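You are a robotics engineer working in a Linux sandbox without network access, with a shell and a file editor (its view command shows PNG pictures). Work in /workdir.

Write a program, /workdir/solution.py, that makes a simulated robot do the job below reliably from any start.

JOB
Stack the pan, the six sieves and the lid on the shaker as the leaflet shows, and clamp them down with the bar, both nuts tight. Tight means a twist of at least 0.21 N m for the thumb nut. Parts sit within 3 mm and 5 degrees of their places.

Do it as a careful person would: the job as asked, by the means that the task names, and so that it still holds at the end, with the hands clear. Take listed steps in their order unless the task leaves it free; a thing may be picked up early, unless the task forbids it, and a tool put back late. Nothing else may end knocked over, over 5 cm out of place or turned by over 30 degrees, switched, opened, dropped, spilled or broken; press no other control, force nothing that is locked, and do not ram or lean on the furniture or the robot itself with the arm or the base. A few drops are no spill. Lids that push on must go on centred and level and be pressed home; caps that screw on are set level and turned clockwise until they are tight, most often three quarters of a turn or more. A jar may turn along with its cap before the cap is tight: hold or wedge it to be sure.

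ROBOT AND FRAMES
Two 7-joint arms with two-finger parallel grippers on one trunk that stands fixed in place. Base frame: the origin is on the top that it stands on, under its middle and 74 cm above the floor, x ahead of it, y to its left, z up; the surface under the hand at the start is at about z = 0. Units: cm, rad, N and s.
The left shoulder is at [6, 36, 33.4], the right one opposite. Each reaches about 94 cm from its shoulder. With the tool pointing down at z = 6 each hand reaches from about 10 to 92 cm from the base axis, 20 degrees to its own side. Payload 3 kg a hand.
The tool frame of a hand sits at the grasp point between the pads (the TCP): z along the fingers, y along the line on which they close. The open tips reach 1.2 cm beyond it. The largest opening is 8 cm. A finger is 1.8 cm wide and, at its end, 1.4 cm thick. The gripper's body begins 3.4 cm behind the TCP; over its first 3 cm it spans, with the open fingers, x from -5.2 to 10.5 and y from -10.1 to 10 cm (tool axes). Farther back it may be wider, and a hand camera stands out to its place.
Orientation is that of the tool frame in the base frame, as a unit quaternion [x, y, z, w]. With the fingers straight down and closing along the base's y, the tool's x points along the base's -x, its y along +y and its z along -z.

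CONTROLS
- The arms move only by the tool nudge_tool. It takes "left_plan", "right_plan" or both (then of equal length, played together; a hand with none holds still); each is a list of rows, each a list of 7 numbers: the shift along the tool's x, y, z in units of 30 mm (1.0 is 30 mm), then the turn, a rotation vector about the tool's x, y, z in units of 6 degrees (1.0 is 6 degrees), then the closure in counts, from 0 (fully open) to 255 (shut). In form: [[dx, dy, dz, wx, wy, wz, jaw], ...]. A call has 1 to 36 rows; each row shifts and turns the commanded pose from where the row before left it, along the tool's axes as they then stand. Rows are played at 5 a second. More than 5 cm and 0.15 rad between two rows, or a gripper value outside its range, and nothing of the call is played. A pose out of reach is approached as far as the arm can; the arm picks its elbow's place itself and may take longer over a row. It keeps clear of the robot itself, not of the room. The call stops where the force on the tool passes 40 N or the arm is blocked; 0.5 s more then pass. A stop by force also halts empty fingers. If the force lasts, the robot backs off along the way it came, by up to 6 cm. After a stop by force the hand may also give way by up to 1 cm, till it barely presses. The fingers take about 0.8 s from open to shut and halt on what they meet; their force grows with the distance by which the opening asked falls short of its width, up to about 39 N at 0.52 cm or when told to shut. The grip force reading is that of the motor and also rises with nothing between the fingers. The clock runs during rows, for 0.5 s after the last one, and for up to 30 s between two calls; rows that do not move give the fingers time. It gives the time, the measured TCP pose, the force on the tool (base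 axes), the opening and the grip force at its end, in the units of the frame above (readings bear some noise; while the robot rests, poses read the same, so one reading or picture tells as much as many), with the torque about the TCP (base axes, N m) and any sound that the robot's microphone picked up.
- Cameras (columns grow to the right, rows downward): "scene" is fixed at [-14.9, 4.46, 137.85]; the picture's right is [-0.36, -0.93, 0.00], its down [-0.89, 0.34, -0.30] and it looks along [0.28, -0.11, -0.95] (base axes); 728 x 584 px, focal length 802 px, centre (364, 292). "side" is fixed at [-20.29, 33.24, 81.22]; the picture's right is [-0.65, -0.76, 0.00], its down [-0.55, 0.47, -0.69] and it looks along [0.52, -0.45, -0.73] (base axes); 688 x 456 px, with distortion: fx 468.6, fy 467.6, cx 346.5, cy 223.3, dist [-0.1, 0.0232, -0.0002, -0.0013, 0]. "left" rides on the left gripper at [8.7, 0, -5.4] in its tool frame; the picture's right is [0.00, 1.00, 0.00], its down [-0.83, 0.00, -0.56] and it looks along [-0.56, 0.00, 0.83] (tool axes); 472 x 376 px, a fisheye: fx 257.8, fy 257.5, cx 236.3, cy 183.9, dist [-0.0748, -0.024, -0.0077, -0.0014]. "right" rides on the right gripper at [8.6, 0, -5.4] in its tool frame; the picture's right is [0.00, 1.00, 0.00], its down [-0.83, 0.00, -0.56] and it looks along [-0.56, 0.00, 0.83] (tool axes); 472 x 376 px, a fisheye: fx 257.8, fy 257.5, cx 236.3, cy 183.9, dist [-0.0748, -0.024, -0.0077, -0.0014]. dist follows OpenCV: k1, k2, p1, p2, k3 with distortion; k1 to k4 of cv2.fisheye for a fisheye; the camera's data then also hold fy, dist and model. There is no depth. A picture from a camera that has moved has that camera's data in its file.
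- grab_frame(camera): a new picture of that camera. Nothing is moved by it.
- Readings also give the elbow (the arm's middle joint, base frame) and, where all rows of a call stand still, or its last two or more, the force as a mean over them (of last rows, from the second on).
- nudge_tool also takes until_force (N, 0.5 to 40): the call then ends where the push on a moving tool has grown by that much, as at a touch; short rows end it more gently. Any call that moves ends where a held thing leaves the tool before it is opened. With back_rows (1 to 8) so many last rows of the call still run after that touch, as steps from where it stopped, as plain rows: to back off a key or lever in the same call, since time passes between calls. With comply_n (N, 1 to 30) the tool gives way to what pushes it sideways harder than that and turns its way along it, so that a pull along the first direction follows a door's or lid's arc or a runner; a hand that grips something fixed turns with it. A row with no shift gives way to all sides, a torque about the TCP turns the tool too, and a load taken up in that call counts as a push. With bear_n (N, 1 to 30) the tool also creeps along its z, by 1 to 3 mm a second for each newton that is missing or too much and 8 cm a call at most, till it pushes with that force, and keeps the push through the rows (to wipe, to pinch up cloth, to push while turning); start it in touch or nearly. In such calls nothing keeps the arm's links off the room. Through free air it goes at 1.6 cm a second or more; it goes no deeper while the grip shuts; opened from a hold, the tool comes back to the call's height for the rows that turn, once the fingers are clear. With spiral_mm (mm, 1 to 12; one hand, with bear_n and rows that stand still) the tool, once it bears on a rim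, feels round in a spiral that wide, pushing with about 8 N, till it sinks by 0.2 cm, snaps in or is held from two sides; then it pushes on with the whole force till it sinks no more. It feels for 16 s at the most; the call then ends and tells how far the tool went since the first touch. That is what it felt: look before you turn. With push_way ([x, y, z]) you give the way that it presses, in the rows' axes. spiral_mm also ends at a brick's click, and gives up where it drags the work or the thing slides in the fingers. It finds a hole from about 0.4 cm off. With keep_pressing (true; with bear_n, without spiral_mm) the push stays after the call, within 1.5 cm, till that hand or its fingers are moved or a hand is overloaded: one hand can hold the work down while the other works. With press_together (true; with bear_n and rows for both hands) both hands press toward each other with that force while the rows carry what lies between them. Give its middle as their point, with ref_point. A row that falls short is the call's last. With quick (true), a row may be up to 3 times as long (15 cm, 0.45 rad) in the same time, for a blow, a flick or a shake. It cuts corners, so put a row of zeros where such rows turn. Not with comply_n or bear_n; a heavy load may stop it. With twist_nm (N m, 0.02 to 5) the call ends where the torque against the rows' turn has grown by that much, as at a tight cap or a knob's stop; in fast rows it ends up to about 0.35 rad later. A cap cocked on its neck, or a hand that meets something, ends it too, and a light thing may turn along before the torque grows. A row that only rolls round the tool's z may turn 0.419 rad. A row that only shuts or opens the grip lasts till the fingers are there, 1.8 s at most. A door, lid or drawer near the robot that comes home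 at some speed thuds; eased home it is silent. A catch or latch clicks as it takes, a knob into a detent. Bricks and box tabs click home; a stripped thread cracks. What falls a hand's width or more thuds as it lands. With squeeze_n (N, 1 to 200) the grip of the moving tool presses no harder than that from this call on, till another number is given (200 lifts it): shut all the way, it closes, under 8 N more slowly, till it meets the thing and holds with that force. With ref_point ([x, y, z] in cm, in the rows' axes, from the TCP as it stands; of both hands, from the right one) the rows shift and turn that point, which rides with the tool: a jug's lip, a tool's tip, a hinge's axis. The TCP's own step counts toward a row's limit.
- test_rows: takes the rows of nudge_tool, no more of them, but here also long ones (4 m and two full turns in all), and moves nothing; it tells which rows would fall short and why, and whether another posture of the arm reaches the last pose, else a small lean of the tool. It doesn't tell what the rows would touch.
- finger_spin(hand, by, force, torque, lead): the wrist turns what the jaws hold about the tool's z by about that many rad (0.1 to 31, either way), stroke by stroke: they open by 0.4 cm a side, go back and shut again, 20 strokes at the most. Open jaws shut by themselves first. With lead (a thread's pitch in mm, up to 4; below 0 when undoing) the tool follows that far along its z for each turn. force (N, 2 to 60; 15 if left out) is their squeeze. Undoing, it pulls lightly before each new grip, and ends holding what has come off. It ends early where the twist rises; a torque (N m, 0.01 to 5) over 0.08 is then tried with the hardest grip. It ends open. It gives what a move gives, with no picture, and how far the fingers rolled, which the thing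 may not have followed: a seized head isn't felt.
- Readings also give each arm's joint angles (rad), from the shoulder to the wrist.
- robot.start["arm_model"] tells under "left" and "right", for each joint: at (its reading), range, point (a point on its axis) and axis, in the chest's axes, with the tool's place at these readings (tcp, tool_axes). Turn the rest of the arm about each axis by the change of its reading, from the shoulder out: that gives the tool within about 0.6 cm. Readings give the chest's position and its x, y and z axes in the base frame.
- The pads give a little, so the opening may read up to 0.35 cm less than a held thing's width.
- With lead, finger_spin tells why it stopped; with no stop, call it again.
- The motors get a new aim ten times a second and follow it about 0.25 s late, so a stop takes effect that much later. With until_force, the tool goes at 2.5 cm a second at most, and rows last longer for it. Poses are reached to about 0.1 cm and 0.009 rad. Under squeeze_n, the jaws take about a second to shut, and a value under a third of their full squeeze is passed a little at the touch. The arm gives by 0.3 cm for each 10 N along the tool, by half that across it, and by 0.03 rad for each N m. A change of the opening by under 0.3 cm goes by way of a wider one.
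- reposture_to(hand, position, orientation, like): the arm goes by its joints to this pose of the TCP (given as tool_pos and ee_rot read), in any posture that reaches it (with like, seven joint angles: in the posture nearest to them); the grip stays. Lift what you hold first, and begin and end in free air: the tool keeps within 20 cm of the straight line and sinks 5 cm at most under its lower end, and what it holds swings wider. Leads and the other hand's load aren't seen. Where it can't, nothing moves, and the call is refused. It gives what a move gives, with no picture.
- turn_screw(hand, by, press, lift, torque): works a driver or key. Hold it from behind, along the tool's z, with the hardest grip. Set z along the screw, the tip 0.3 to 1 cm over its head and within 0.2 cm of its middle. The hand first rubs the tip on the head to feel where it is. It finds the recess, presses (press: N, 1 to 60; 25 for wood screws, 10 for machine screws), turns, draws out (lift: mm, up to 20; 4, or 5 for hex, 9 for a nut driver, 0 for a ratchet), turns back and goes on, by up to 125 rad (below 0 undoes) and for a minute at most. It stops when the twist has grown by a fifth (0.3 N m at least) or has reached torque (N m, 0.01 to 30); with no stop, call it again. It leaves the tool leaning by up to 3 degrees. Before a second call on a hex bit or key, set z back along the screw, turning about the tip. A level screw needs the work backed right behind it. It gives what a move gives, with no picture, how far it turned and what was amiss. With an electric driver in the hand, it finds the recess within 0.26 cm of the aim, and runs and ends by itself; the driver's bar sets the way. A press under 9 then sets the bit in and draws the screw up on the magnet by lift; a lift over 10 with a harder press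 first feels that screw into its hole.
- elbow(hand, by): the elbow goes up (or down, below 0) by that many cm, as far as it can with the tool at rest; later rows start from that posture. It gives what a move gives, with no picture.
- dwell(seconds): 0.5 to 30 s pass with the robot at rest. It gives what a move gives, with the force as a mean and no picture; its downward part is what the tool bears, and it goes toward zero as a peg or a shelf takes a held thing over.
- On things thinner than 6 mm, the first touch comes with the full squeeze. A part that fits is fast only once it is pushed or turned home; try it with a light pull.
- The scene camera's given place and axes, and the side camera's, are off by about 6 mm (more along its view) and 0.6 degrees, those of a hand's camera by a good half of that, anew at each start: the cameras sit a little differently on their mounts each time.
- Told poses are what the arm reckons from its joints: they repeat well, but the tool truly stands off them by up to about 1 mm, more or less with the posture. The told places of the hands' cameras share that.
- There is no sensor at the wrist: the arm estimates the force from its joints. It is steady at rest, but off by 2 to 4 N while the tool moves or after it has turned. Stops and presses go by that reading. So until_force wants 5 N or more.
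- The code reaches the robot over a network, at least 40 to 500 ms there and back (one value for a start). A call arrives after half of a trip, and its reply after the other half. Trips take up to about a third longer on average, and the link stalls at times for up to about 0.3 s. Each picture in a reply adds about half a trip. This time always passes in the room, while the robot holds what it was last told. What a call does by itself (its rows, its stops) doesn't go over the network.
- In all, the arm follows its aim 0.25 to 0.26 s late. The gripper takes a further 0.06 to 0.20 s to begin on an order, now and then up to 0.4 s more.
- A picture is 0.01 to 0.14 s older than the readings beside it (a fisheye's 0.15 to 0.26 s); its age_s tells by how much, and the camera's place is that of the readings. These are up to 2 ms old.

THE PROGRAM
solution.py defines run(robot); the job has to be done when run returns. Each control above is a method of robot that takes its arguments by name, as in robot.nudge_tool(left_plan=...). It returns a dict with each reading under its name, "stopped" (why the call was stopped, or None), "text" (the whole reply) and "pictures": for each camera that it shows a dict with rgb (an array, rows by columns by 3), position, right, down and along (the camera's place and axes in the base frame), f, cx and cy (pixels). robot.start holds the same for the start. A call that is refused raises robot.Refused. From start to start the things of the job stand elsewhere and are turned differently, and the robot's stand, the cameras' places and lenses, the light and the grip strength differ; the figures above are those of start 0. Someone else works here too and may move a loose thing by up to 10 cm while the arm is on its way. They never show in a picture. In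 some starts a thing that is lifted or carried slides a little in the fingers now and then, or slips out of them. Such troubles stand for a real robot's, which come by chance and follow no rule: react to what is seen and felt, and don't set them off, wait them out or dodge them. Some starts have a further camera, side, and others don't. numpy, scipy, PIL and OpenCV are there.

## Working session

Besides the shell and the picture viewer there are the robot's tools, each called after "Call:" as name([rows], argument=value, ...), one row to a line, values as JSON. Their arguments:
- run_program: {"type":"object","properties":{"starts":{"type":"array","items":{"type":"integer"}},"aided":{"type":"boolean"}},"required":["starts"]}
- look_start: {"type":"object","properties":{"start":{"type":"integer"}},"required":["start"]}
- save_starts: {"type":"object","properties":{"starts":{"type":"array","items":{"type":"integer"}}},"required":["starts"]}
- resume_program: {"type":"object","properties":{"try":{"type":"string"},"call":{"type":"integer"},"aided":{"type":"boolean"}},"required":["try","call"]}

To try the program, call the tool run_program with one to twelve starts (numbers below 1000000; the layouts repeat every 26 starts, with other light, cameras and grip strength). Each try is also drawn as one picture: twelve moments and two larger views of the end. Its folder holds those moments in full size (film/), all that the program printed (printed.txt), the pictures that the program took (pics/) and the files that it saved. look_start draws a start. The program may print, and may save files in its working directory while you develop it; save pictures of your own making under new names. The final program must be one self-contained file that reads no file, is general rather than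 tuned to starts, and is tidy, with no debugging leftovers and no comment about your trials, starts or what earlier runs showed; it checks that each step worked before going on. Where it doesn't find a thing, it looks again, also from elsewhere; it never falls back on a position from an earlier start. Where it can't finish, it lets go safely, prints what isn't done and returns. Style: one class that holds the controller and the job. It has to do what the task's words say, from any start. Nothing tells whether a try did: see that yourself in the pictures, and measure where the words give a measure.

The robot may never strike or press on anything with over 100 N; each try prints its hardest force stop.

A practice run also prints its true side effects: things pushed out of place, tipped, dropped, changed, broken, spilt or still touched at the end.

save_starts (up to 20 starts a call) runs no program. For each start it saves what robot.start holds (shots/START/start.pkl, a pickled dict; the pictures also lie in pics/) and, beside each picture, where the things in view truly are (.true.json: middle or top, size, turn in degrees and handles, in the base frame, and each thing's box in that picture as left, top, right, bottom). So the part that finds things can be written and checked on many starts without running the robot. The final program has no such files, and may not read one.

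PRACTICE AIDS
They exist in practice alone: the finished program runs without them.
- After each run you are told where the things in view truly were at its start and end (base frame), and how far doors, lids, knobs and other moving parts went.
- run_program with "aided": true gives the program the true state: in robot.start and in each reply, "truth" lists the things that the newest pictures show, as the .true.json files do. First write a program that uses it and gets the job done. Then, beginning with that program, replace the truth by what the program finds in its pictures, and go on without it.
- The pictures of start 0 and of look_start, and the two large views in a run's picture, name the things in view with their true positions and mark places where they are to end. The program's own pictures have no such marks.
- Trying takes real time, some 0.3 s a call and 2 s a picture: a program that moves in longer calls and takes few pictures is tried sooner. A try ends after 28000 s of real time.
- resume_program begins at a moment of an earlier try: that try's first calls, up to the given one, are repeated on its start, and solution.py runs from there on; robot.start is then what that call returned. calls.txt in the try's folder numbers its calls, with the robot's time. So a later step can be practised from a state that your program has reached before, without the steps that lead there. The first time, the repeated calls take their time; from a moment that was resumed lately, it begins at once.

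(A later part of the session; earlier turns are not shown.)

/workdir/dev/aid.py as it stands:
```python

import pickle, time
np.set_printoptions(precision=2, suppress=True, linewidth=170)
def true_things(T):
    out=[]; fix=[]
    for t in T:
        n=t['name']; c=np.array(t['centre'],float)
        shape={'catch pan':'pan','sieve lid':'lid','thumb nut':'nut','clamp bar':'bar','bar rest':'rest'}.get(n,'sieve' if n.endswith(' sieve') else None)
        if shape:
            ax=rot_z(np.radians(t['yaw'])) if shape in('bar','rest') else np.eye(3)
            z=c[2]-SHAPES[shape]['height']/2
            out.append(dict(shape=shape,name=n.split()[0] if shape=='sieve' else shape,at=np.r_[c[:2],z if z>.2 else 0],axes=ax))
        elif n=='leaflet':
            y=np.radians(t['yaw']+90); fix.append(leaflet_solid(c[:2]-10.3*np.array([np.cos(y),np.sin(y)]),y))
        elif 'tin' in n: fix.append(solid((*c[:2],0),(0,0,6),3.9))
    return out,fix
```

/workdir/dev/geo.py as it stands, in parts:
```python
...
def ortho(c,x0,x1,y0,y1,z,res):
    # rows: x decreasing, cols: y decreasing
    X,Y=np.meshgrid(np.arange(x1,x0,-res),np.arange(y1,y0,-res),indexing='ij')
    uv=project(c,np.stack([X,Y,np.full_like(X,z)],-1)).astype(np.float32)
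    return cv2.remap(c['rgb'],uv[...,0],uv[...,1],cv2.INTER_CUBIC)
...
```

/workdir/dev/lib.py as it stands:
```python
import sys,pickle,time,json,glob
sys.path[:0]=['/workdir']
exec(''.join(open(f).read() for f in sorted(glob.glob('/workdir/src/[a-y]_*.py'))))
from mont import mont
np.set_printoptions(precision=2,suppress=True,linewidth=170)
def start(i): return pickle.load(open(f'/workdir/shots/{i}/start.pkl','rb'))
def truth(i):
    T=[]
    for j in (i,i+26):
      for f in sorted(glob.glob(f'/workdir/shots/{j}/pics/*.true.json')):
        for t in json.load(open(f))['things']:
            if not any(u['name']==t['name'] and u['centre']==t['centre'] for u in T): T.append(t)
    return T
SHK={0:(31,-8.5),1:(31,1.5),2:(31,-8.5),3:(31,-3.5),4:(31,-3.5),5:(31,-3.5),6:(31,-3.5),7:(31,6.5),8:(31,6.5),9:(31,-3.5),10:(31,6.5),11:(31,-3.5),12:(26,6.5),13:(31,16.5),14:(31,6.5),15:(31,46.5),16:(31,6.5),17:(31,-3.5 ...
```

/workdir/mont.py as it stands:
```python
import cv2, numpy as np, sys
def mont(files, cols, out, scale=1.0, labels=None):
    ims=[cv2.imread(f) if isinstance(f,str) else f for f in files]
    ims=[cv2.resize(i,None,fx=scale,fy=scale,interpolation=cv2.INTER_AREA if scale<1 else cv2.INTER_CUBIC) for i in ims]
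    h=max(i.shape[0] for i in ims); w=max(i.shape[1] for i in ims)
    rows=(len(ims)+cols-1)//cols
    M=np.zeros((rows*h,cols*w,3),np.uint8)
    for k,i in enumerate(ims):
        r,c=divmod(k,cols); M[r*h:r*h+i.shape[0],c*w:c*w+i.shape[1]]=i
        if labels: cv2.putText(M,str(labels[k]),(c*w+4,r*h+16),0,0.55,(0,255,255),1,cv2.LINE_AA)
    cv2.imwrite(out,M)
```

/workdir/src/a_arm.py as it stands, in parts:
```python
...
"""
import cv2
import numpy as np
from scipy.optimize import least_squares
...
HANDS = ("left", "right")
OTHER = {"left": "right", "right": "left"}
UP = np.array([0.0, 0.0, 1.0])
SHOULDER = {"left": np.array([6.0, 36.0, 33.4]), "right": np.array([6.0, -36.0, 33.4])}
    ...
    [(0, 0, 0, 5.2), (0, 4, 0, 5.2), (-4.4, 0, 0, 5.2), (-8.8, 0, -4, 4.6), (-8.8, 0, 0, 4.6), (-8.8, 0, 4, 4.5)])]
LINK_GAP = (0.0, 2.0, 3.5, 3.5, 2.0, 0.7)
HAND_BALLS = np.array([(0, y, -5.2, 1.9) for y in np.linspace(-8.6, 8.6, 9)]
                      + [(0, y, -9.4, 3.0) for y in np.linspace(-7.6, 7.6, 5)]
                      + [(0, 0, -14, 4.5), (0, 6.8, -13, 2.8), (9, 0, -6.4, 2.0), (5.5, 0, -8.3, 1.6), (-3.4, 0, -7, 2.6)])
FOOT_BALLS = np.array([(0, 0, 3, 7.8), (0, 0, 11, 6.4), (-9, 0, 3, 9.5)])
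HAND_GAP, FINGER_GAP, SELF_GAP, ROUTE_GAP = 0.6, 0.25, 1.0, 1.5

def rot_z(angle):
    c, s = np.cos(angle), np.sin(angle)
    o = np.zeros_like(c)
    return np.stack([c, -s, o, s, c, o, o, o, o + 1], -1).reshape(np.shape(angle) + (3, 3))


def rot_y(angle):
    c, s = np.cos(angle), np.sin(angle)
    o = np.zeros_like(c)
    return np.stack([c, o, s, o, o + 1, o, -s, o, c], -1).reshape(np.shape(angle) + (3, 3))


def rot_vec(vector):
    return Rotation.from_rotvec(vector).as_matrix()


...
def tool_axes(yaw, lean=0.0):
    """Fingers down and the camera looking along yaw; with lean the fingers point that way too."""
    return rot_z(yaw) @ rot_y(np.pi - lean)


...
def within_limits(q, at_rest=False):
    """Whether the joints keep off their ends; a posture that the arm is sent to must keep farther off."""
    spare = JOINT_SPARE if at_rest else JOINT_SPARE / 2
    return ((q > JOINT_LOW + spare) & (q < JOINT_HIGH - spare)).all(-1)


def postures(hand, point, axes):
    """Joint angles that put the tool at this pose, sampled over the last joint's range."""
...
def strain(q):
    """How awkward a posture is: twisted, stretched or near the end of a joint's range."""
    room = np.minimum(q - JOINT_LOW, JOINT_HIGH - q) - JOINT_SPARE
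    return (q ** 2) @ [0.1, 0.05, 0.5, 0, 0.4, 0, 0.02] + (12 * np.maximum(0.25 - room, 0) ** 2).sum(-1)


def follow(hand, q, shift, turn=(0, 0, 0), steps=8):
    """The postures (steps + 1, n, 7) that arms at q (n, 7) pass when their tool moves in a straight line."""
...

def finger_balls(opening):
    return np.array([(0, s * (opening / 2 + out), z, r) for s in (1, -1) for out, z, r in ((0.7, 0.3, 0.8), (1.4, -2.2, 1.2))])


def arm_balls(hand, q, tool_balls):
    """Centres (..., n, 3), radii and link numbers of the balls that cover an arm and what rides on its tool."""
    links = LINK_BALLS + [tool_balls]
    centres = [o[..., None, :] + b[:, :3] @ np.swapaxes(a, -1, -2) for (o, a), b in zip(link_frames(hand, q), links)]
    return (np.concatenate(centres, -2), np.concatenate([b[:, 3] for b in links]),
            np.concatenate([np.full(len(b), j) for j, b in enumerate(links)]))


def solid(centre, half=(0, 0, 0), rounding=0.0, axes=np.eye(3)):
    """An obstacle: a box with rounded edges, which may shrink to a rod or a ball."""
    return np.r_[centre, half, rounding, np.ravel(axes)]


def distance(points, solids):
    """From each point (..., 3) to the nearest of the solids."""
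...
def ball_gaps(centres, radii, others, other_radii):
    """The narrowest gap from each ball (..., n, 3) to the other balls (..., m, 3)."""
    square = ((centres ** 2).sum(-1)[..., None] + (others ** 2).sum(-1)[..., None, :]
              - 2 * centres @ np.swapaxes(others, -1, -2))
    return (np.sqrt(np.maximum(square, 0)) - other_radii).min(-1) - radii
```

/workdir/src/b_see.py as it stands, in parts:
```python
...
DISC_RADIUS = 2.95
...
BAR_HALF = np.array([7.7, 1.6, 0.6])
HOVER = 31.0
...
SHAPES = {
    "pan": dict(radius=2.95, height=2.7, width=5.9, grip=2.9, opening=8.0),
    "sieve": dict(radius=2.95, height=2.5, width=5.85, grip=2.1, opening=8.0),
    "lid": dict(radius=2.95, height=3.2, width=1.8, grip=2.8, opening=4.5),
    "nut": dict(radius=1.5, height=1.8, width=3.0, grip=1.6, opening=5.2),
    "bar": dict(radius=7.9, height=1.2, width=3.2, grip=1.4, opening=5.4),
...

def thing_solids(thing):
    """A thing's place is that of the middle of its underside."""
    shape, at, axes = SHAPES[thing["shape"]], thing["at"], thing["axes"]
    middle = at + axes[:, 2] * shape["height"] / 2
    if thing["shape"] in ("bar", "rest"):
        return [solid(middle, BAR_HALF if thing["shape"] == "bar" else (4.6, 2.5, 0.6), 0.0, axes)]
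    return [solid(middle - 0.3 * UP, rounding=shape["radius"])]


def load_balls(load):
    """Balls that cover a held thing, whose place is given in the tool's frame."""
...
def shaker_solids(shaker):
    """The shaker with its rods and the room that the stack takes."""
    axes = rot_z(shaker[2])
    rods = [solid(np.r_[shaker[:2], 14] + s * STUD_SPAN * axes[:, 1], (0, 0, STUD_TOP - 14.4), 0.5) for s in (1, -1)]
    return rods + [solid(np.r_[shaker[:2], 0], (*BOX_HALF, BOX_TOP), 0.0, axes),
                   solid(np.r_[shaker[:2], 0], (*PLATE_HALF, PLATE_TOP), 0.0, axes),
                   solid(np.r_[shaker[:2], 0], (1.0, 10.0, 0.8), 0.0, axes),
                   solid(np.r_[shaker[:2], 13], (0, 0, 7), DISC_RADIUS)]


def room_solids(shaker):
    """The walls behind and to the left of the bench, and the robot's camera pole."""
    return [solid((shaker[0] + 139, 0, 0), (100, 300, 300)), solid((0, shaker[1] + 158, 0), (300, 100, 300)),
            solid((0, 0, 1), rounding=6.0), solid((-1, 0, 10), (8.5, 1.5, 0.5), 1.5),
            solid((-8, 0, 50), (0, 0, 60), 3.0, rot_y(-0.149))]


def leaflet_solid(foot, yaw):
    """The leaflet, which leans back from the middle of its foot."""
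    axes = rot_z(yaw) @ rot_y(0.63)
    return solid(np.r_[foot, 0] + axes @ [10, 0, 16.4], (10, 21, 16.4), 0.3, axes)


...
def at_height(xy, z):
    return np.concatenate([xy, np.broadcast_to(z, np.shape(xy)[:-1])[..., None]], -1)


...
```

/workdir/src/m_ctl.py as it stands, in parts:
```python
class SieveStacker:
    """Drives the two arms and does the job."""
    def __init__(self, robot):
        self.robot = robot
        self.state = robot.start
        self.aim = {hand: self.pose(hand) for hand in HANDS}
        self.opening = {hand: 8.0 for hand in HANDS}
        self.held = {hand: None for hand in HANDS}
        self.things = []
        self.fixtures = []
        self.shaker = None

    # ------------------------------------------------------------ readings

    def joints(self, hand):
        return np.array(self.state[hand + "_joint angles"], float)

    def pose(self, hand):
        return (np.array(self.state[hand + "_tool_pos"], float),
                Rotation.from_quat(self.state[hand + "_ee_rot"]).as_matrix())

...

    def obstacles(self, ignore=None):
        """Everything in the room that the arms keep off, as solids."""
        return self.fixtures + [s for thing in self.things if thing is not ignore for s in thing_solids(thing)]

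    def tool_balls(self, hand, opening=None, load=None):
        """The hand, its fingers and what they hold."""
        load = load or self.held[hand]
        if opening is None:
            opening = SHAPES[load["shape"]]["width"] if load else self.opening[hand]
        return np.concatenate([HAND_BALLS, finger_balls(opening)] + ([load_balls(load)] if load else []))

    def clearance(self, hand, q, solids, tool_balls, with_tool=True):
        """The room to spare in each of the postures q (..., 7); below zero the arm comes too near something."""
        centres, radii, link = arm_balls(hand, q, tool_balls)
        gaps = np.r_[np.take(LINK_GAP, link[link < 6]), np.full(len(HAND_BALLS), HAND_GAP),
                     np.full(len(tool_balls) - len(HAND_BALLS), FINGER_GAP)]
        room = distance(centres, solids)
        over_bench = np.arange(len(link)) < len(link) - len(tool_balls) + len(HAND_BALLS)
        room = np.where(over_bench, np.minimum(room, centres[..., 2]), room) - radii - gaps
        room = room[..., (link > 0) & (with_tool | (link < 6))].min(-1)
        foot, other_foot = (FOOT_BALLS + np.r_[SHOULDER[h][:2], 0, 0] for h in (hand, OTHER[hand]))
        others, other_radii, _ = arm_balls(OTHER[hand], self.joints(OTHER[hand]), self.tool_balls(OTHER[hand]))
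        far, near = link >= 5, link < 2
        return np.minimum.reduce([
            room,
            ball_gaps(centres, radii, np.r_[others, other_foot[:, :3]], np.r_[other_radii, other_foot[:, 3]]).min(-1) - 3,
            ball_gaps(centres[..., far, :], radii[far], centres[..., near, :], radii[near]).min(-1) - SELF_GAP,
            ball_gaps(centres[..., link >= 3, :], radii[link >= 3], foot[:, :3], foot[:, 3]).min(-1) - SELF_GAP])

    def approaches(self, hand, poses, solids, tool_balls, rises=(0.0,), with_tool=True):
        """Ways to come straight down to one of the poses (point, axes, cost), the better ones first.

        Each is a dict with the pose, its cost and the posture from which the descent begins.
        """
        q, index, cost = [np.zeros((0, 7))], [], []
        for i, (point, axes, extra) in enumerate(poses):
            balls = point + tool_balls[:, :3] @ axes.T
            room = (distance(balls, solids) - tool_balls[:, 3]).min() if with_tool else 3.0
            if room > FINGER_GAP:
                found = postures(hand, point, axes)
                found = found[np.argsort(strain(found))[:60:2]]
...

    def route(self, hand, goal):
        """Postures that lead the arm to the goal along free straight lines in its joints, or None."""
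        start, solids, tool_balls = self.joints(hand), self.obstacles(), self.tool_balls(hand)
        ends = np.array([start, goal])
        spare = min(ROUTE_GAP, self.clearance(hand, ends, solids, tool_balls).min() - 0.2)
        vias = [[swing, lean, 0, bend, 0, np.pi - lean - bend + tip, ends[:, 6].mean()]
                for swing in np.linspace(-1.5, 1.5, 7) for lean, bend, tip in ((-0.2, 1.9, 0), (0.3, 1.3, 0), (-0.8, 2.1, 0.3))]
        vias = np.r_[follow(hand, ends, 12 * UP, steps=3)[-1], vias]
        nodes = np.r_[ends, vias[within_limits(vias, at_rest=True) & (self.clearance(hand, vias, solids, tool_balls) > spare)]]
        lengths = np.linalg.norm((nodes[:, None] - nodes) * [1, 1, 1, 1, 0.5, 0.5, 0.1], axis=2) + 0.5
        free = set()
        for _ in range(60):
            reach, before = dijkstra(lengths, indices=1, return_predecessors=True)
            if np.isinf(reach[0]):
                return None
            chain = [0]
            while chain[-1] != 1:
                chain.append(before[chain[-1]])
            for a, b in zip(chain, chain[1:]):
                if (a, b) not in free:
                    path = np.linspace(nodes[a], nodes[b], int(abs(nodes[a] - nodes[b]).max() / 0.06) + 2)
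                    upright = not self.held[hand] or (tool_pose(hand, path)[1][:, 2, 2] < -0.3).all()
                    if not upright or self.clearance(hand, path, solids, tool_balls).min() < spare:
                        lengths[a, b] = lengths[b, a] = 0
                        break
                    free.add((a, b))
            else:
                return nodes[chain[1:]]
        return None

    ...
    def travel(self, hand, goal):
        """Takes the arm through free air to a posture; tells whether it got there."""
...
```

View /workdir/v/a.png

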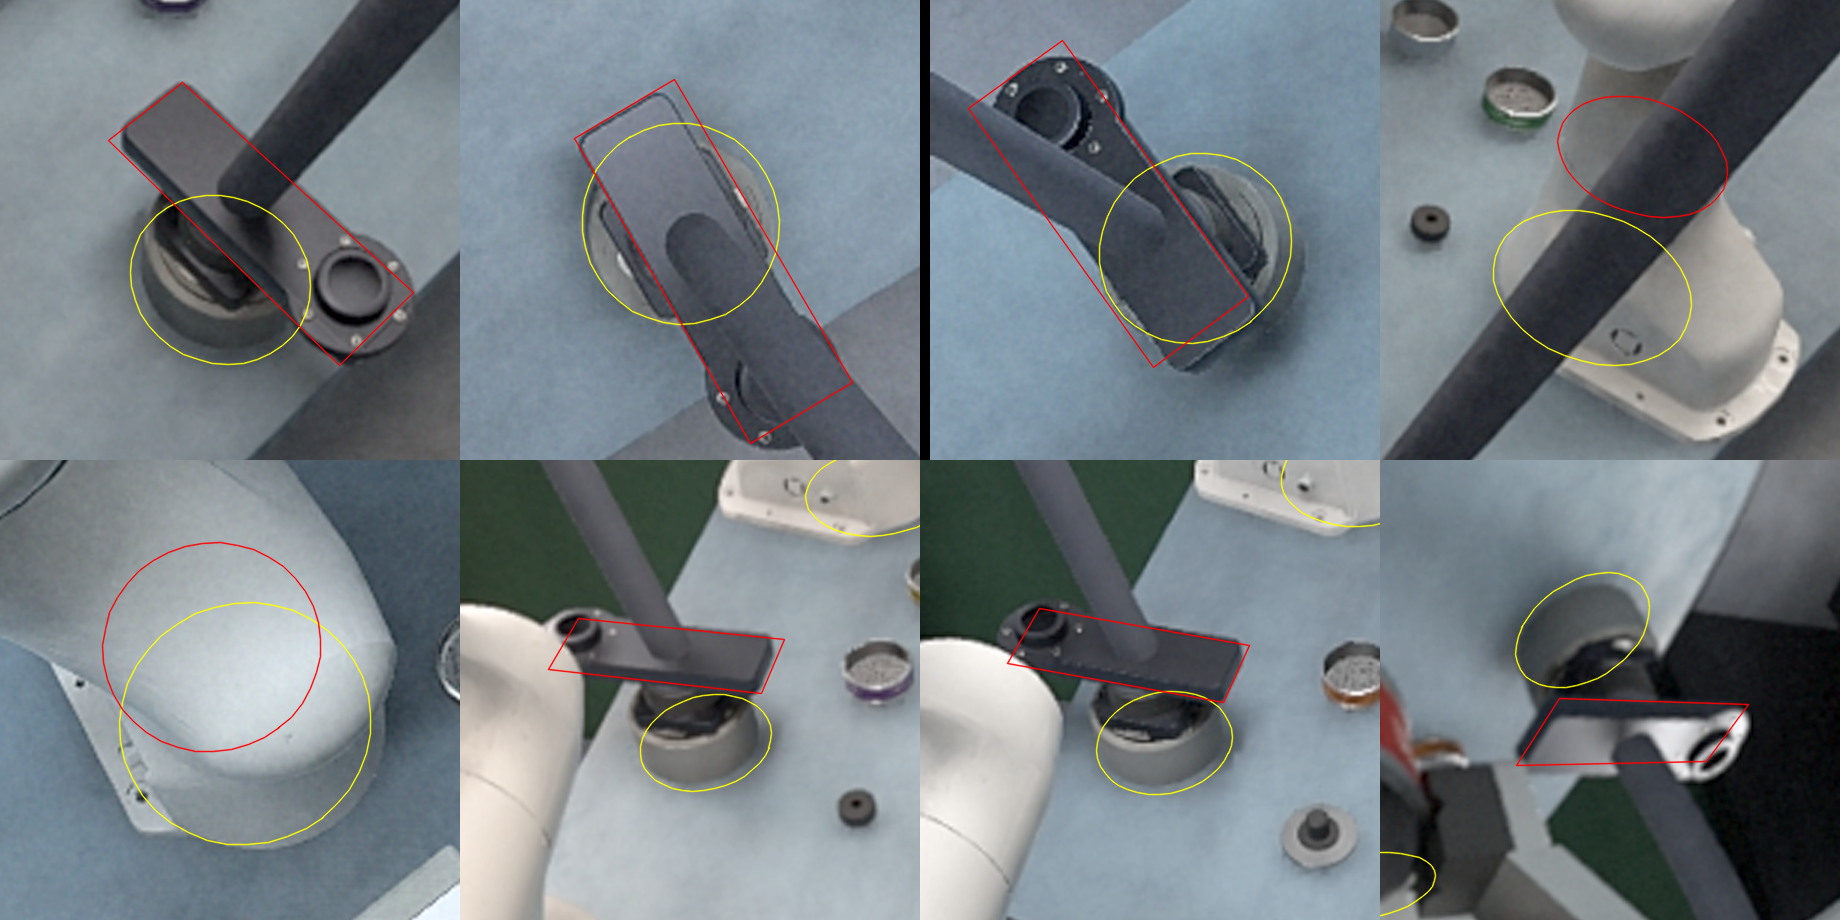

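```bash
cd /workdir; python - <<'E'
p='/workdir/src/b_see.py'; s=open(p).read()
s=s.replace('''            solid((0, 0, 1), rounding=6.0), solid((-1, 0, 10), (8.5, 1.5, 0.5), 1.5),
            solid((-8, 0, 50), (0, 0, 60), 3.0, rot_y(-0.149))]''','''            solid((0, 0, 0), (0, 0, 3), 5.4), solid((-2, 0, 9.3), (8.7, 2.4, 0.5), 0.5),
            solid((-9.5, 0, 60), (0, 0, 50), 2.5, rot_y(-0.149))]''')
s=s.replace('''                   solid(np.r_[shaker[:2], 0], (1.0, 10.0, 0.8), 0.0, axes),
                   solid(np.r_[shaker[:2], 13], (0, 0, 7), DISC_RADIUS)]''','''                   solid(np.r_[shaker[:2], 0], (1.0, 10.0, 0.8), 0.0, axes)]''')
s=s.replace('''    """The shaker with its rods and the room that the stack takes."""
''','')
s=s.replace('''

def thing_solids(thing):''','''SIEVES = ("purple", "blue", "green", "yellow", "orange", "red")
SEAT = dict(zip(("pan",) + SIEVES + ("lid", "bar", "nut"), (5.55, 7.75, 9.75, 11.75, 13.75, 15.75, 17.75, 19.75, 21.3, 22.5)))
STEEP_LEAN = np.radians(-45)


def held_as(shape, lean=0.0, shift=0.0):
    """A load: where a thing is in the tool's frame when the tool grips it leaning and shifted along its x."""
    axes = tool_axes(0.0, lean).T
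    height = min(SHAPES[shape]["grip"], SHAPES[shape]["height"] - 0.4) if lean and shape == "pan" else SHAPES[shape]["grip"]
    return dict(shape=shape, at=-axes @ [shift, 0, height], axes=axes, lean=lean, shift=shift)


def tool_for(load, at, axes):
    """The tool's pose that has the load at this pose."""
    tool = axes @ load["axes"].T
    return at - tool @ load["at"], tool


def thing_solids(thing):''')
open(p,'w').write(s)

p='/workdir/src/a_arm.py'; s=open(p).read()
s=s.replace("FOOT_BALLS = np.array([(0, 0, 3, 7.8), (0, 0, 11, 6.4), (-9, 0, 3, 9.5)])","FOOT_BALLS = np.array([(0, 0, 1, 7.6), (0, 0, 6, 6.8), (0, 0, 12, 6.0), (-9, 0, 2, 9.5)])\nPARKED = np.array([0, -0.9, 0, 1.9, 0, 2.0, 0])")
s=s.replace("import cv2\n","from itertools import islice\n\nimport cv2\n")
open(p,'w').write(s)

p='/workdir/src/m_ctl.py'; s=open(p).read()
a=s.index("    def obstacles(self"); b=s.index("    def route(self")
s=s[:a]+'''    def obstacles(self, ignore=None):
        """What the arms keep off, as solids; ignore is a thing, or "stack"."""
        solids = self.fixtures + [s for thing in self.things if thing is not ignore for s in thing_solids(thing)]
        if self.placed and ignore != "stack":
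            top = max(SEAT[name] for name in self.placed) + 3
            solids.append(solid(np.r_[self.shaker[:2], 0], (1.5, 1.5, top - 1.3), 1.3))
        return solids

    def tool_balls(self, hand):
        """The hand, its fingers and what they hold."""
        load = self.held[hand]
        return np.r_[hand_balls(SHAPES[load["shape"]]["width"]), load_balls(load)] if load else hand_balls(self.opening[hand])

    def clearance(self, hand, q, solids, tool_balls, other_q=PARKED):
        """The room to spare in each of the postures q (..., 7); below zero the arm comes too near something."""
        centres, radii, link = arm_balls(hand, q, tool_balls)
        fingers = np.arange(len(link)) >= len(link) - len(tool_balls) + len(HAND_BALLS)
        room = np.minimum(distance(centres, solids), np.where(fingers, np.inf, centres[..., 2]))
        room -= radii + np.where(fingers, FINGER_GAP, np.take(LINK_GAP, link))
        others, other_radii, other_link = arm_balls(OTHER[hand], other_q, HAND_BALLS)
        feet = np.concatenate([FOOT_BALLS + np.r_[SHOULDER[h][:2], 0, 0] for h in HANDS])
        far, near = link >= 5, link < 2
        return np.minimum.reduce([
            room[..., link > 0].min(-1),
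            ball_gaps(centres, radii, others, other_radii + np.where(other_link < 2, SELF_GAP, 4)),
            ball_gaps(centres[..., far, :], radii[far], centres[..., near, :], radii[near] + SELF_GAP),
            ball_gaps(centres[..., link >= 3, :], radii[link >= 3], feet[:, :3], feet[:, 3] + SELF_GAP)])

    def approaches(self, goals, solids, tool_balls, rises=(0.0,)):
        """Ways to come straight down to one of the goals, roughly the best first.

        A goal is a dict with hand, point, axes and cost; a way adds the posture (top) from which the descent begins.
        """
        choices = []
        for goal in goals:
            balls = goal["point"] + tool_balls[:, :3] @ goal["axes"].T
            room = (distance(balls, solids) - tool_balls[:, 3]).min()
            if room > FINGER_GAP:
                q = postures(goal["hand"], goal["point"], goal["axes"])
                q = q[np.argsort(strain(q))[:60:2]]
                choices += [(cost, goal, row) for cost, row in zip(strain(q) + goal["cost"] + 1 / (0.5 + room), q)]
        choices.sort(key=lambda choice: choice[0])
        for first in range(0, min(len(choices), 1200), 60):
            ways = []
            for hand in HANDS:
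                batch = [choice for choice in choices[first:first + 60] if choice[1]["hand"] == hand]
                q = np.reshape([choice[2] for choice in batch], (-1, 7))
                left = np.flatnonzero(self.clearance(hand, q, solids, tool_balls) > 0)
                for lower, rise in enumerate(rises):
                    if not len(left):
                        break
                    path = follow(hand, q[left], rise * UP, steps=int(rise / 4) + 1)
                    room = self.clearance(hand, path, solids, tool_balls).min(0)
                    good = (room > 0) & within_limits(path).all(0) & within_limits(path[-1], at_rest=True)
                    for k, top, spare in zip(left[good], path[-1, good], room[good]):
                        cost = (batch[k][0] + strain(top) / 2 + 0.3 * lower + 0.5 / (0.5 + spare)
                                + 0.05 * abs(top - self.joints(hand)).sum())
                        ways.append(dict(batch[k][1], rise=rise, top=top, cost=cost))
                    left = left[~good]
            yield from sorted(ways, key=lambda way: way["cost"])

'''+s[b:]
s=s.replace('''        ends = np.array([start, goal])
        spare = min(ROUTE_GAP, self.clearance(hand, ends, solids, tool_balls).min() - 0.2)
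''','''        ends = np.array([start, goal])

        def room(q):
            return self.clearance(hand, q, solids, tool_balls, self.joints(OTHER[hand]))

        spare = min(ROUTE_GAP, room(ends).min() - 0.2)
''')
s=s.replace("(self.clearance(hand, vias, solids, tool_balls) > spare)","(room(vias) > spare)").replace("self.clearance(hand, path, solids, tool_balls).min() < spare","room(path).min() < spare")
s=s.replace("        self.shaker = None\n","        self.shaker = None\n        self.placed = []\n        self.seats = {}\n")
open(p,'w').write(s)

p='/workdir/src/a_arm.py'; s=open(p).read()
s=s.replace('''def finger_balls(opening):
    return np.array([(0, s * (opening / 2 + out), z, r) for s in (1, -1) for out, z, r in ((0.7, 0.3, 0.8), (1.4, -2.2, 1.2))])
''','''def hand_balls(opening):
    fingers = [(0, s * (opening / 2 + out), z, r) for s in (1, -1) for out, z, r in ((0.7, 0.3, 0.9), (1.4, -2.2, 1.2))]
    return np.r_[HAND_BALLS, fingers]
''')
s=s.replace("LINK_GAP = (0.0, 2.0, 3.5, 3.5, 2.0, 0.7)","LINK_GAP = (0.0, 2.0, 3.5, 3.5, 2.0, 0.7, 0.6)")
s=s.replace("HAND_GAP, FINGER_GAP, SELF_GAP, ROUTE_GAP = 0.6, 0.25, 1.0, 1.5","FINGER_GAP, SELF_GAP, ROUTE_GAP = 0.25, 1.0, 1.5")
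s=s.replace('''    """The narrowest gap from each ball (..., n, 3) to the other balls (..., m, 3)."""''','''    """The narrowest gap between the balls (..., n, 3) and the other balls (..., m, 3)."""''')
s=s.replace("return (np.sqrt(np.maximum(square, 0)) - other_radii).min(-1) - radii","return ((np.sqrt(np.maximum(square, 0)) - other_radii).min(-1) - radii).min(-1)")
open(p,'w').write(s)
E
cat > src/n_plan.py <<'E'
    def park(self, hand):
        return abs(self.joints(hand) - PARKED).max() < 0.2 or self.travel(hand, PARKED)

    def reach(self, ways):
        """Takes an arm to the top of the first of the ways that it can get to, and returns that way."""
        for way in islice(ways, 8):
            if self.park(OTHER[way["hand"]]) and self.travel(way["hand"], way["top"]):
                return way
        return None

    # ------------------------------------------------------------ choosing grips

    def seat_ways(self, hand, name, load, offset=0.0):
        """Ways to bring a load down on its seat on the shaker; offset is along the line of the rods."""
        shaker = self.shaker
        at = np.r_[shaker[:2], SEAT[name]] + offset * rot_z(shaker[2])[:, 1]
        goals = []
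        for yaw in np.radians((90, -90) if name == "bar" else (54, 126, -54, -126, 0, 180)):
            point, axes = tool_for(load, at, rot_z(shaker[2] + yaw))
            goals.append(dict(hand=hand, point=point, axes=axes, cost=0.0, yaw=yaw))
        balls = hand_balls(SHAPES[load["shape"]]["width"] + 1.2)
        return self.approaches(goals, self.obstacles("stack"), balls, (HOVER - goals[0]["point"][2],))

    def seat_cost(self, hand, name, load, offset):
        """How well this hand could seat a part gripped so; None where it can't."""
        key = (hand, name, load["lean"], load["shift"], offset)
        if key not in self.seats:
            usable = load["lean"] == 0 or name == "bar" or (load["lean"] == STEEP_LEAN and name != "nut")
            way = next(self.seat_ways(hand, name, load, offset), None) if usable else None
            self.seats[key] = way and way["cost"]
        return self.seats[key]

    def grip_ways(self, thing, name, offset, relay=True):
        """Ways to grip a thing: first those in which it can go on to its seat, then those that can only shift it."""
        shape = thing["shape"]
        spins = np.radians((0, 180) if shape == "bar" else np.arange(0, 360, 15))
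        shifts = (0, 2, -2, 3.5, -3.5) if shape == "bar" else (0,)
        loads = [held_as(shape, lean, shift) for lean in np.radians((0, -15, 15, -30, 30, -45)) for shift in shifts]
        solids, balls = self.obstacles(thing), hand_balls(SHAPES[shape]["opening"])
        for direct in (True, False) if relay else (True,):
            goals = []
            for hand in HANDS:
                for load in loads:
                    onward = self.seat_cost(hand, name, load, offset) if direct else 0.0
                    if onward is not None:
                        cost = onward + 3 * abs(load["lean"]) + 0.5 * abs(load["shift"]) + 0.5 * (hand != self.working)
                        for spin in spins:
                            point, axes = tool_for(load, thing["at"], thing["axes"] @ rot_z(spin))
                            goals.append(dict(hand=hand, point=point, axes=axes, cost=cost, load=load, direct=direct))
            yield from self.approaches(goals, solids, balls, (28, 16, 8))

    def spot_ways(self, hand, name, offset):
        """Ways to set the load down on a free spot from which it can be taken on to its seat."""
        load, solids = self.held[hand], self.obstacles()
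        spots = at_height(np.mgrid[22:50:4, -40:64:4].reshape(2, -1).T, 0.0)
        free = np.minimum(distance(spots + 2 * UP, solids), 12)
        reach = np.array([np.linalg.norm(spots[:, :2] - SHOULDER[h][:2], axis=1) for h in HANDS])
        awkward = (np.maximum(38 - reach, 0) + np.maximum(reach - 70, 0)).sum(0)
        for k in np.argsort(awkward / 2 - free)[:25]:
            if free[k] < SHAPES[load["shape"]]["radius"] + 2:
                continue
            goals = []
            for yaw in np.radians(np.arange(0, 360, 30)):
                point, axes = tool_for(load, spots[k], rot_z(yaw))
                goals.append(dict(hand=hand, point=point, axes=axes, cost=0.0, at=spots[k], yaw=yaw))
            for way in islice(self.approaches(goals, solids, hand_balls(SHAPES[load["shape"]]["opening"]), (28, 16)), 1):
                there = dict(shape=load["shape"], at=spots[k], axes=rot_z(way["yaw"]))
                if next(self.grip_ways(there, name, offset, relay=False), None):
                    yield way

E
sed -i 's/        self.seats = {}/        self.seats = {}\n        self.working = None/' src/m_ctl.py
cat > dev/u4.py <<'E'
from lib import *
exec(open('aid.py').read())
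class FR: pass
for i in (range(26) if len(sys.argv)<2 else map(int,sys.argv[1:])):
    r=FR(); r.start=dict(start(i)); 
    for h in HANDS: r.start[h+'_joint angles']=PARKED
    J=SieveStacker(r); J.things,fix=true_things(truth(i)); J.shaker=np.r_[SHK[i],0.]
    if i==15: fix.append(leaflet_solid((51.6,46.5),0.))
    J.fixtures=fix+shaker_solids(J.shaker)+room_solids(J.shaker)
    t0=time.time(); o=[]; offs=[6.35,-6.35]
    for name in ('pan',)+SIEVES+('lid','bar','nut','nut'):
        t=[t for t in J.things if t['name']==name][0]; off=offs.pop() if name=='nut' else 0.
        w=next(J.grip_ways(t,name,off),None); J.things=[u for u in J.things if u is not t]
        if not w: o.append(name+':NONE'); continue
        h=J.working=w['hand']; s=f"{name[:3]}:{h[0]}{np.degrees(w['load']['lean']):.0f}"+(f"s{w['load']['shift']}" if w['load']['shift'] else '')+(f"r{w['rise']}" if w['rise']<28 else '')+f"/{w['cost']:.1f}"
        if J.route(h,w['top']) is None: s+='!NOROUTE'
        J.held[h]=w['load']; r.start[h+'_joint angles']=w['top']
        w2=next(J.seat_ways(h,name,w['load'],off) if w['direct'] else J.spot_ways(h,name,off),None)
        if not w['direct']: s+='>RELAY'+(str(w2['at'][:2]) if w2 else 'NONE')
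        if w2:
            rt=J.route(h,w2['top']); s+='!NOROUTE2' if rt is None else '+'*(len(rt)-1)
        J.held[h]=None; r.start[h+'_joint angles']=PARKED; J.placed.append(name)
        o.append(s)
    print(i,' '.join(o),round(time.time()-t0,1),flush=True)
E
cd dev; export OMP_NUM_THREADS=1; (python u4.py $(seq 0 12) > /tmp/o1 2>&1 & python u4.py $(seq 13 25) > /tmp/o2 2>&1; wait); cat /tmp/o1 /tmp/o2
```

```text
0 pan:r0/7.1+ pur:l0/3.3 blu:r0/2.9 gre:r-45/5.2 yel:l0/3.4 ora:r0/2.7 red:r-45/5.5 lid:r0/1.8 bar:NONE nut:l15r8/3.7>RELAY[30. 12.]+ nut:r15/2.5>RELAY[30. 12.] 8.4
1 pan:r0/2.5 pur:l0/2.7 blu:r0r16/3.5 gre:l0/3.2 yel:r0/3.0 ora:l0/2.2 red:l0/2.4 lid:l0/1.6 bar:NONE nut:r0/6.5+ nut:r0/2.2 6.2
2 pan:l0r16/4.3 pur:l0r8/4.8+ blu:r0/3.0 gre:r-45/5.3 yel:r0/2.4 ora:r0/2.2 red:l0r16/3.1 lid:l0/3.4 bar:l0/2.0 nut:l0/2.4 nut:r0/6.0+ 7.6
3 pan:l0/3.3 pur:r0/2.9 blu:r0/2.7 gre:r0/2.0 yel:l0/3.0 ora:r0/2.5 red:r0/2.0 lid:l0r16/2.8+ bar:l0/1.3 nut:l0/2.7 nut:l0/2.6 5.5
4 pan:r0/2.8 pur:r0/2.4 blu:l0/2.7 gre:l0r16/3.1 yel:r0/2.6 ora:r0/4.4+ red:r-45/5.8 lid:r0/1.3 bar:l0/1.8 nut:l0/2.0 nut:r0/2.6 5.9
5 pan:l0/3.9 pur:l0/2.5 blu:r0/2.6 gre:l0/3.0 yel:l0/2.0 ora:r0/2.6 red:r-45/5.7 lid:r0/1.1 bar:NONE nut:l0/4.0 nut:l0/1.9 5.3
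6 pan:r-45/5.6 pur:r-45r16/6.4+ blu:r0/2.4 gre:l0/3.9 yel:l0/2.3 ora:l0/2.3 red:l0/2.2 lid:r0/1.5 bar:r0/1.9 nut:r0/2.6 nut:l0/3.0 6.6
7 pan:l-45/6.3 pur:r0r16/5.6!NOROUTE2 blu:r0/3.5 gre:r0/2.6 yel:r0/3.0 ora:r0/2.3 red:l0r8/4.5+ lid:l0/1.4 bar:l0/2.4 nut:r0/2.4 nut:r0/1.6 5.8
8 pan:l0/3.3 pur:l0/2.9 blu:r0/3.2 gre:l0/2.8 yel:l0/2.0 ora:l0/3.0 red:l0/1.7 lid:l0/1.3 bar:l-15/2.5 nut:l0/3.5 nut:r0/2.2 5.6
9 pan:r0/2.5 pur:r0/3.3 blu:r0r8/4.9+ gre:r0/2.8 yel:r0r16/2.8 ora:r0/2.3 red:l0/2.2 lid:l0/1.9 bar:l0/1.2 nut:l0/2.3 nut:r0/3.1 5.4
10 pan:r0/2.8 pur:l0/3.2 blu:r0/3.0 gre:l0/2.6 yel:l-45/6.0 ora:l0/2.1 red:l0/1.6 lid:l0/2.1 bar:l0/1.2 nut:l0/2.3 nut:l0/2.3 5.1
11 pan:r0/7.2+ pur:r0/2.2 blu:r0/2.5 gre:l0/2.9 yel:l0/2.4 ora:l0/2.5 red:l0/2.2 lid:l0/1.4 bar:NONE nut:l0/2.0 nut:l15/2.3>RELAY[ 38. -24.]+ 8.4
12 pan:l0/3.5 pur:l0/2.9 blu:l0/4.6 gre:r0/3.4 yel:l0/2.8 ora:r0/3.3 red:r0/1.8 lid:r-45/4.6 bar:r0/2.1 nut:l0/2.3 nut:r0/2.2 5.0
13 pan:r0/4.0 pur:r0r16/3.1 blu:l0/3.5 gre:l0/4.2 yel:l-45/5.4 ora:l-45/5.2 red:r0/2.7 lid:r0/1.3 bar:NONE nut:r0/1.6 nut:l0/3.6 8.7
14 pan:l-45r16/6.8 pur:r-45r8/7.2+ blu:r0/3.5+ gre:r-45/6.0 yel:r0r8/4.1 ora:l0/2.9 red:l0/2.4 lid:r0/2.0 bar:l-15/3.0 nut:l0/1.9 nut:r15/2.3>RELAY[ 42. -16.] 5.6
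15 pan:l-45/5.4 purple:NONE blu:l-45/5.1 gre:l-45/5.6 yel:l-45/5.6 ora:l-45/5.3 red:l-45/6.9 lid:l-45/3.8 bar:l-15/3.6 nut:l-15/1.6>RELAY[22.  0.] nut:l0/6.5+ 5.3
16 pan:r0/3.6 pur:r0/3.0 blu:r0/2.5 gre:l0/3.1 yel:l0/2.3 ora:r0r16/3.9+ red:r0/1.6 lid:r0/1.1 bar:l0r8/6.9+ nut:l0/3.5 nut:l0/2.1 4.9
17 pan:l0/3.1 pur:l0/2.3 blu:r0r16/3.8 gre:l0/3.6 yel:r0/2.7 ora:r0/2.5 red:l0/2.5 lid:l0/1.8 bar:l0s-2/3.1 nut:l30/4.7>RELAY[ 38. -24.] nut:r0/2.8 4.4
18 pan:r0/3.2 pur:r0/3.2 blu:r0/2.9 gre:l0/3.7 yel:l0/3.0 ora:l-45/5.1 red:r0/2.3 lid:r0/1.2 bar:NONE nut:r0/1.6 nut:l0/3.6 7.5
19 pan:l0/3.4 pur:l0/2.9 blu:r0/3.0 gre:l0r8/4.2 yel:l-45/5.1 ora:r0/2.7 red:r0/1.8 lid:r0/1.7 bar:l0/2.0 nut:l-30r16/3.8>RELAY[ 38. -28.]+ nut:l0/2.1 7.0
20 pan:l0/3.2 pur:l0r8/9.4+ blu:l0/2.6 gre:l0/2.9 yel:r0/3.0 ora:r0/2.3 red:l0/3.1 lid:r0/1.8 bar:l0/3.2 nut:l0/1.8 nut:l0/2.0 7.0
21 pan:r0r16/4.8 pur:l-45/5.8 blu:l-45/5.1 gre:r0/2.8 yel:l0/1.2>RELAY[ 46. -20.] ora:l-45/5.4 red:r0/2.5 lid:r0/1.3 bar:l-15/4.1 nut:r0/2.2 nut:r0/1.8 4.6
22 pan:l-45/5.8 pur:l-45/5.3 blu:l-45/5.9 gre:r0r16/4.7+ yel:l-45/5.6 ora:l-45r8/8.4+ red:r0/2.6 lid:r0/1.4 bar:l-30s2/7.3 nut:l-15/1.7>RELAY[22.  0.] nut:r0/4.8+ 4.4
23 pan:l0/3.6 pur:r0/3.3 blu:l0/3.0 gre:l0/2.7 yel:r0/2.8 ora:r0/2.4 red:l0/3.3 lid:l0/1.4 bar:l0/2.5 nut:l0/2.3 nut:l0/2.8 5.4
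24 pan:l0/3.8 pur:r0/2.9 blu:r0/2.4 gre:r-45/5.9 yel:l0/3.1 ora:l0r16/2.9 red:r0/1.9 lid:l0/3.7 bar:r0/3.1 nut:l0/2.6 nut:l0/3.0 5.0
25 pan:l-45/7.0 pur:l0/2.8 blu:r0r8/4.2+ gre:l-45r8/8.0+ yel:r0/3.4 orange:NONE red:r0/1.6 lid:r0/1.9 bar:r15/3.1 nut:l0/2.6 nut:l0/2.7 5.6
```

```bash
cd /workdir; cat > dev/v4.py <<'E'
import sys; sys.path[:0]=['/workdir','/workdir/dev']
from geo import *
from mont import mont
ims=[]
for i,x,y in ((0,39.6,6.9),(1,12.7,4.2),(5,46.5,6.2),(11,31,12),(13,48.4,35.4),(18,43.5,16),(41,15,48.6),(25,11.8,-1.5),(6,39,30),(7,45.5,36),(8,35,27),(21,43,56),(20,40,29),(12,29,35),(2,41.7,3.3)):
    c=start(i)['pictures']['scene']
    o=ortho(c,x-16,x+16,y-16,y+16,1.3,.09); o=(255*(o/255.)**.7).astype(np.uint8)
    ims.append(o[:,:,::-1].copy())
mont(ims,5,'/workdir/v/a.png',1,[0,1,5,11,13,18,15,25,6,7,8,21,20,12,2])
E
python dev/v4.py
```

```text
(no output)
```

View /workdir/v/a.png

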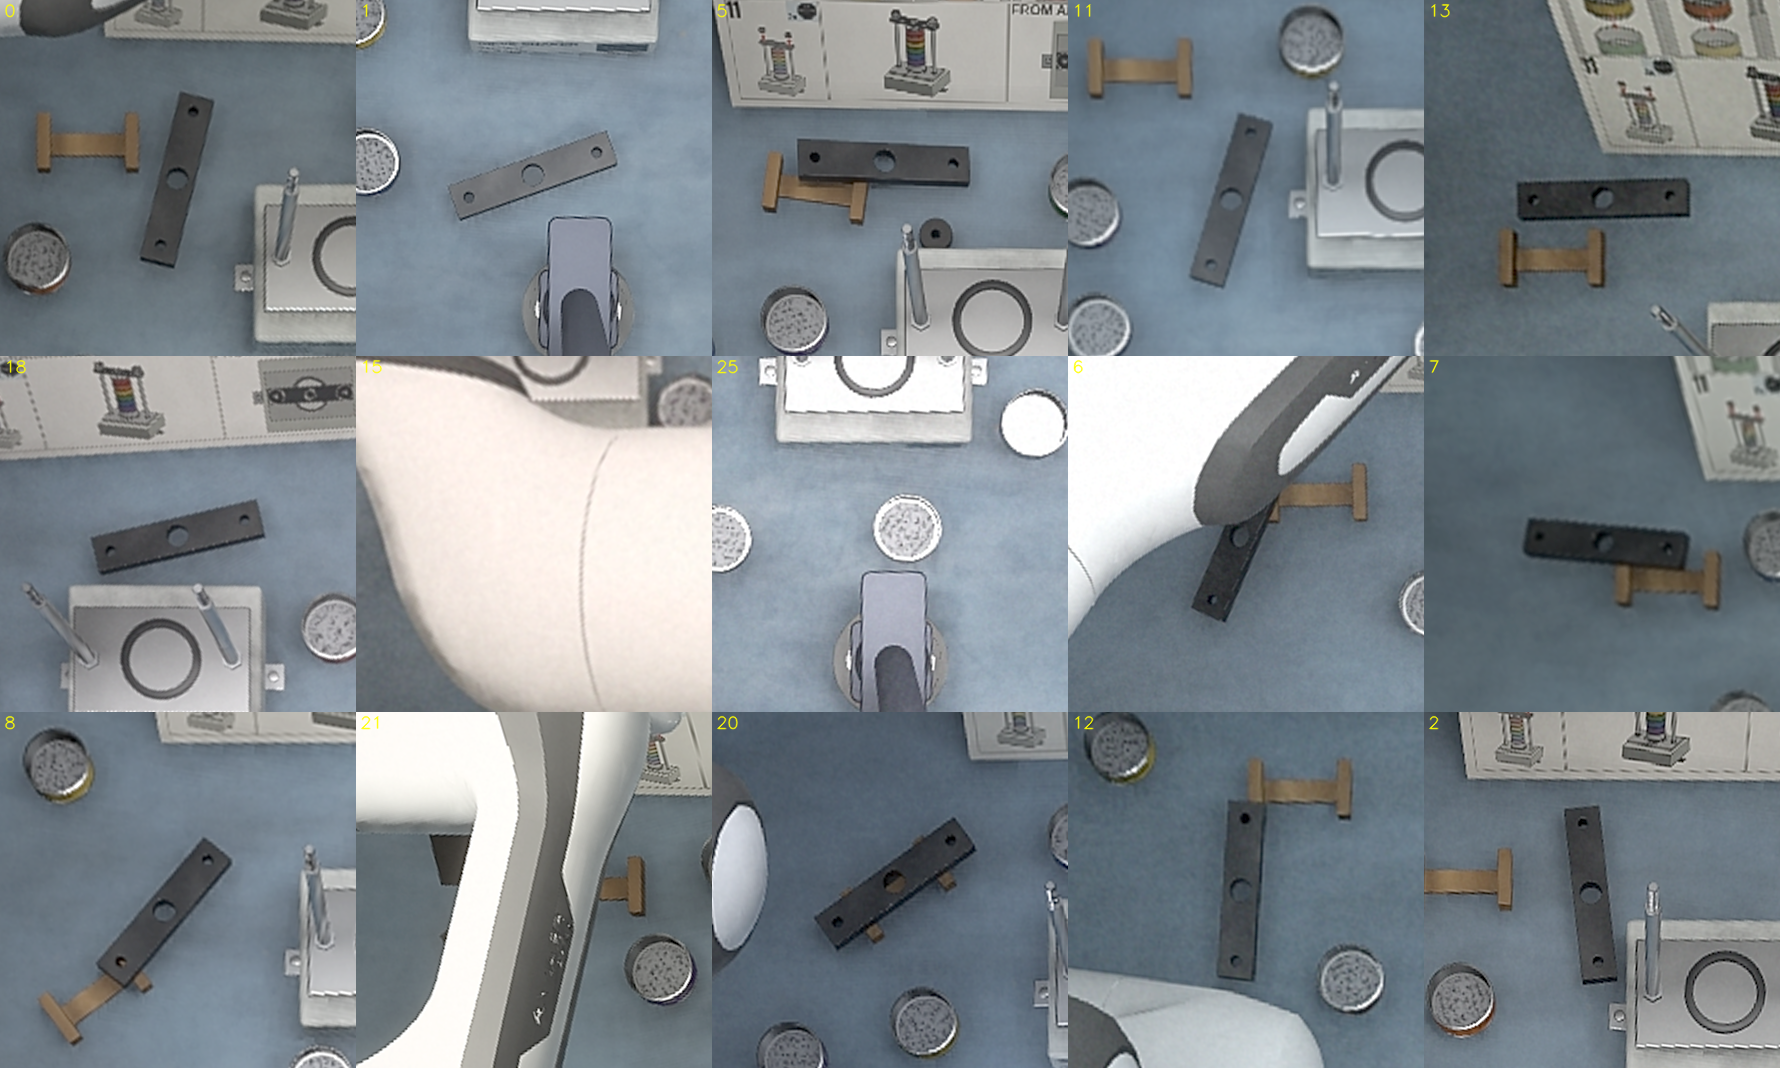

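```bash
cd /workdir; python - <<'E'
p='/workdir/src/b_see.py'; s=open(p).read()
s=s.replace('''    if thing["shape"] in ("bar", "rest"):
        return [solid(middle, BAR_HALF if thing["shape"] == "bar" else (4.6, 2.5, 0.6), 0.0, axes)]
''','''    if thing["shape"] == "bar":
        return [solid(middle, BAR_HALF, 0.0, axes)]
    if thing["shape"] == "rest":
        blocks = [solid(middle + x * axes[:, 0], (0.6, 2.5, 0.7), 0.0, axes) for x in (4, -4)]
        return blocks + [solid(at, (4, 1, 0.5), 0.0, axes)]
''')
s=s.replace("solid((0, 0, 0), (0, 0, 3), 5.4), solid((-2, 0, 9.3), (8.7, 2.4, 0.5), 0.5),","solid((0, 0, 1), rounding=5.8), solid((0, 0, 5), rounding=4.0), solid((-2, 0, 9.3), (8.7, 2.4, 0.5), 0.5),")
open(p,'w').write(s)
E
cat > dev/u5.py <<'E'
from lib import *
import itertools
exec(open('aid.py').read())
for i in range(26):
    th,fix=true_things(truth(i)); sh=np.r_[SHK[i],0.]
    if i==15: fix.append(leaflet_solid((51.6,46.5),0.))
    bar=[t for t in th if t['name']=='bar'][0]
    S=fix+shaker_solids(sh)+room_solids(sh)+[s for t in th if t['name'] in('rest','nut') for s in thing_solids(t)]+[solid((0,0,-50),(200,200,50))]
    res=[]
    for spin,shift,lean,roll,psi in itertools.product((0,180),np.arange(-6.5,6.6,1.3),(0,-15,15,-30,30,-45),(0,-8,8,-15,15),(0,-15,15,-30,30)):
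        A=bar['axes']@rot_z(np.radians(spin+psi))@rot_vec([np.radians(roll),0,0])@tool_axes(0.,np.radians(lean))
        op=3.2/np.cos(np.radians(psi))+1.8*abs(np.tan(np.radians(psi)))+1.0
        p=bar['at']+bar['axes'][:,0]*shift+UP*(1.45+abs(np.sin(np.radians(roll)))*op/2)
        B=hand_balls(op); P=p+B[:,:3]@A.T; n=len(HAND_BALLS)
        res.append((spin,shift,lean,roll,psi,P,B[:,3]))
    P=np.array([r[5] for r in res]); rad=res[0][6]; par=np.array([r[:5] for r in res])
    g=np.minimum((distance(P[:,:n],S)-rad[:n]).min(1),(distance(P[:,n:],S[:-1])-rad[n:]).min(1)+.35)
    o=[]
    a=abs(par)
    for tag,m in(('plain',(a[:,1]<3)&(a[:,2:]==0).all(1)),('lean',(a[:,1]<4)&(a[:,3:]==0).all(1)),('end',(a[:,3:]==0).all(1)),('roll8',(a[:,4]==0)&(a[:,3]<9)),('roll',a[:,4]==0),('psi',a[:,3]==0),('all',a[:,0]>=0)):
        k=np.where(m,g,-9).argmax(); o.append(f'{tag} {g[k]:.1f}'+(str(par[k,1:].round(1).tolist()) if tag!='plain' else ''))
        if g[k]>1.1: break
    print(i,' | '.join(o))
E
cd dev; python u5.py
```

```text
0 plain 0.9 | lean 1.2[3.9, 0.0, 0.0, 0.0]
1 plain -1.5 | lean 1.5[-3.9, -30.0, 0.0, 0.0]
2 plain 2.3
3 plain 4.7
4 plain 3.8
5 plain -0.3 | lean -0.3[-3.9, 0.0, 0.0, 0.0] | end -0.2[-6.5, 0.0, 0.0, 0.0] | roll8 1.2[-6.5, 15.0, 8.0, 0.0]
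6 plain 4.6
7 plain 3.3
8 plain 3.9
9 plain 4.7
10 plain 4.7
11 plain -0.8 | lean 1.0[3.9, -45.0, 0.0, 0.0] | end 2.7[6.5, -30.0, 0.0, 0.0]
12 plain 5.5
13 plain 0.6 | lean 1.2[-3.9, -45.0, 0.0, 0.0]
14 plain 4.7
15 plain 4.7
16 plain 4.7
17 plain 1.3
18 plain -0.8 | lean -0.4[3.9, -30.0, 0.0, 0.0] | end -0.1[6.5, 0.0, 0.0, 0.0] | roll8 0.7[6.5, -30.0, 8.0, 0.0] | roll 1.2[6.5, -45.0, 15.0, 0.0]
19 plain 3.9
20 plain 2.2
21 plain 6.0
22 plain 5.6
23 plain 2.2
24 plain 2.2
25 plain 5.6
```

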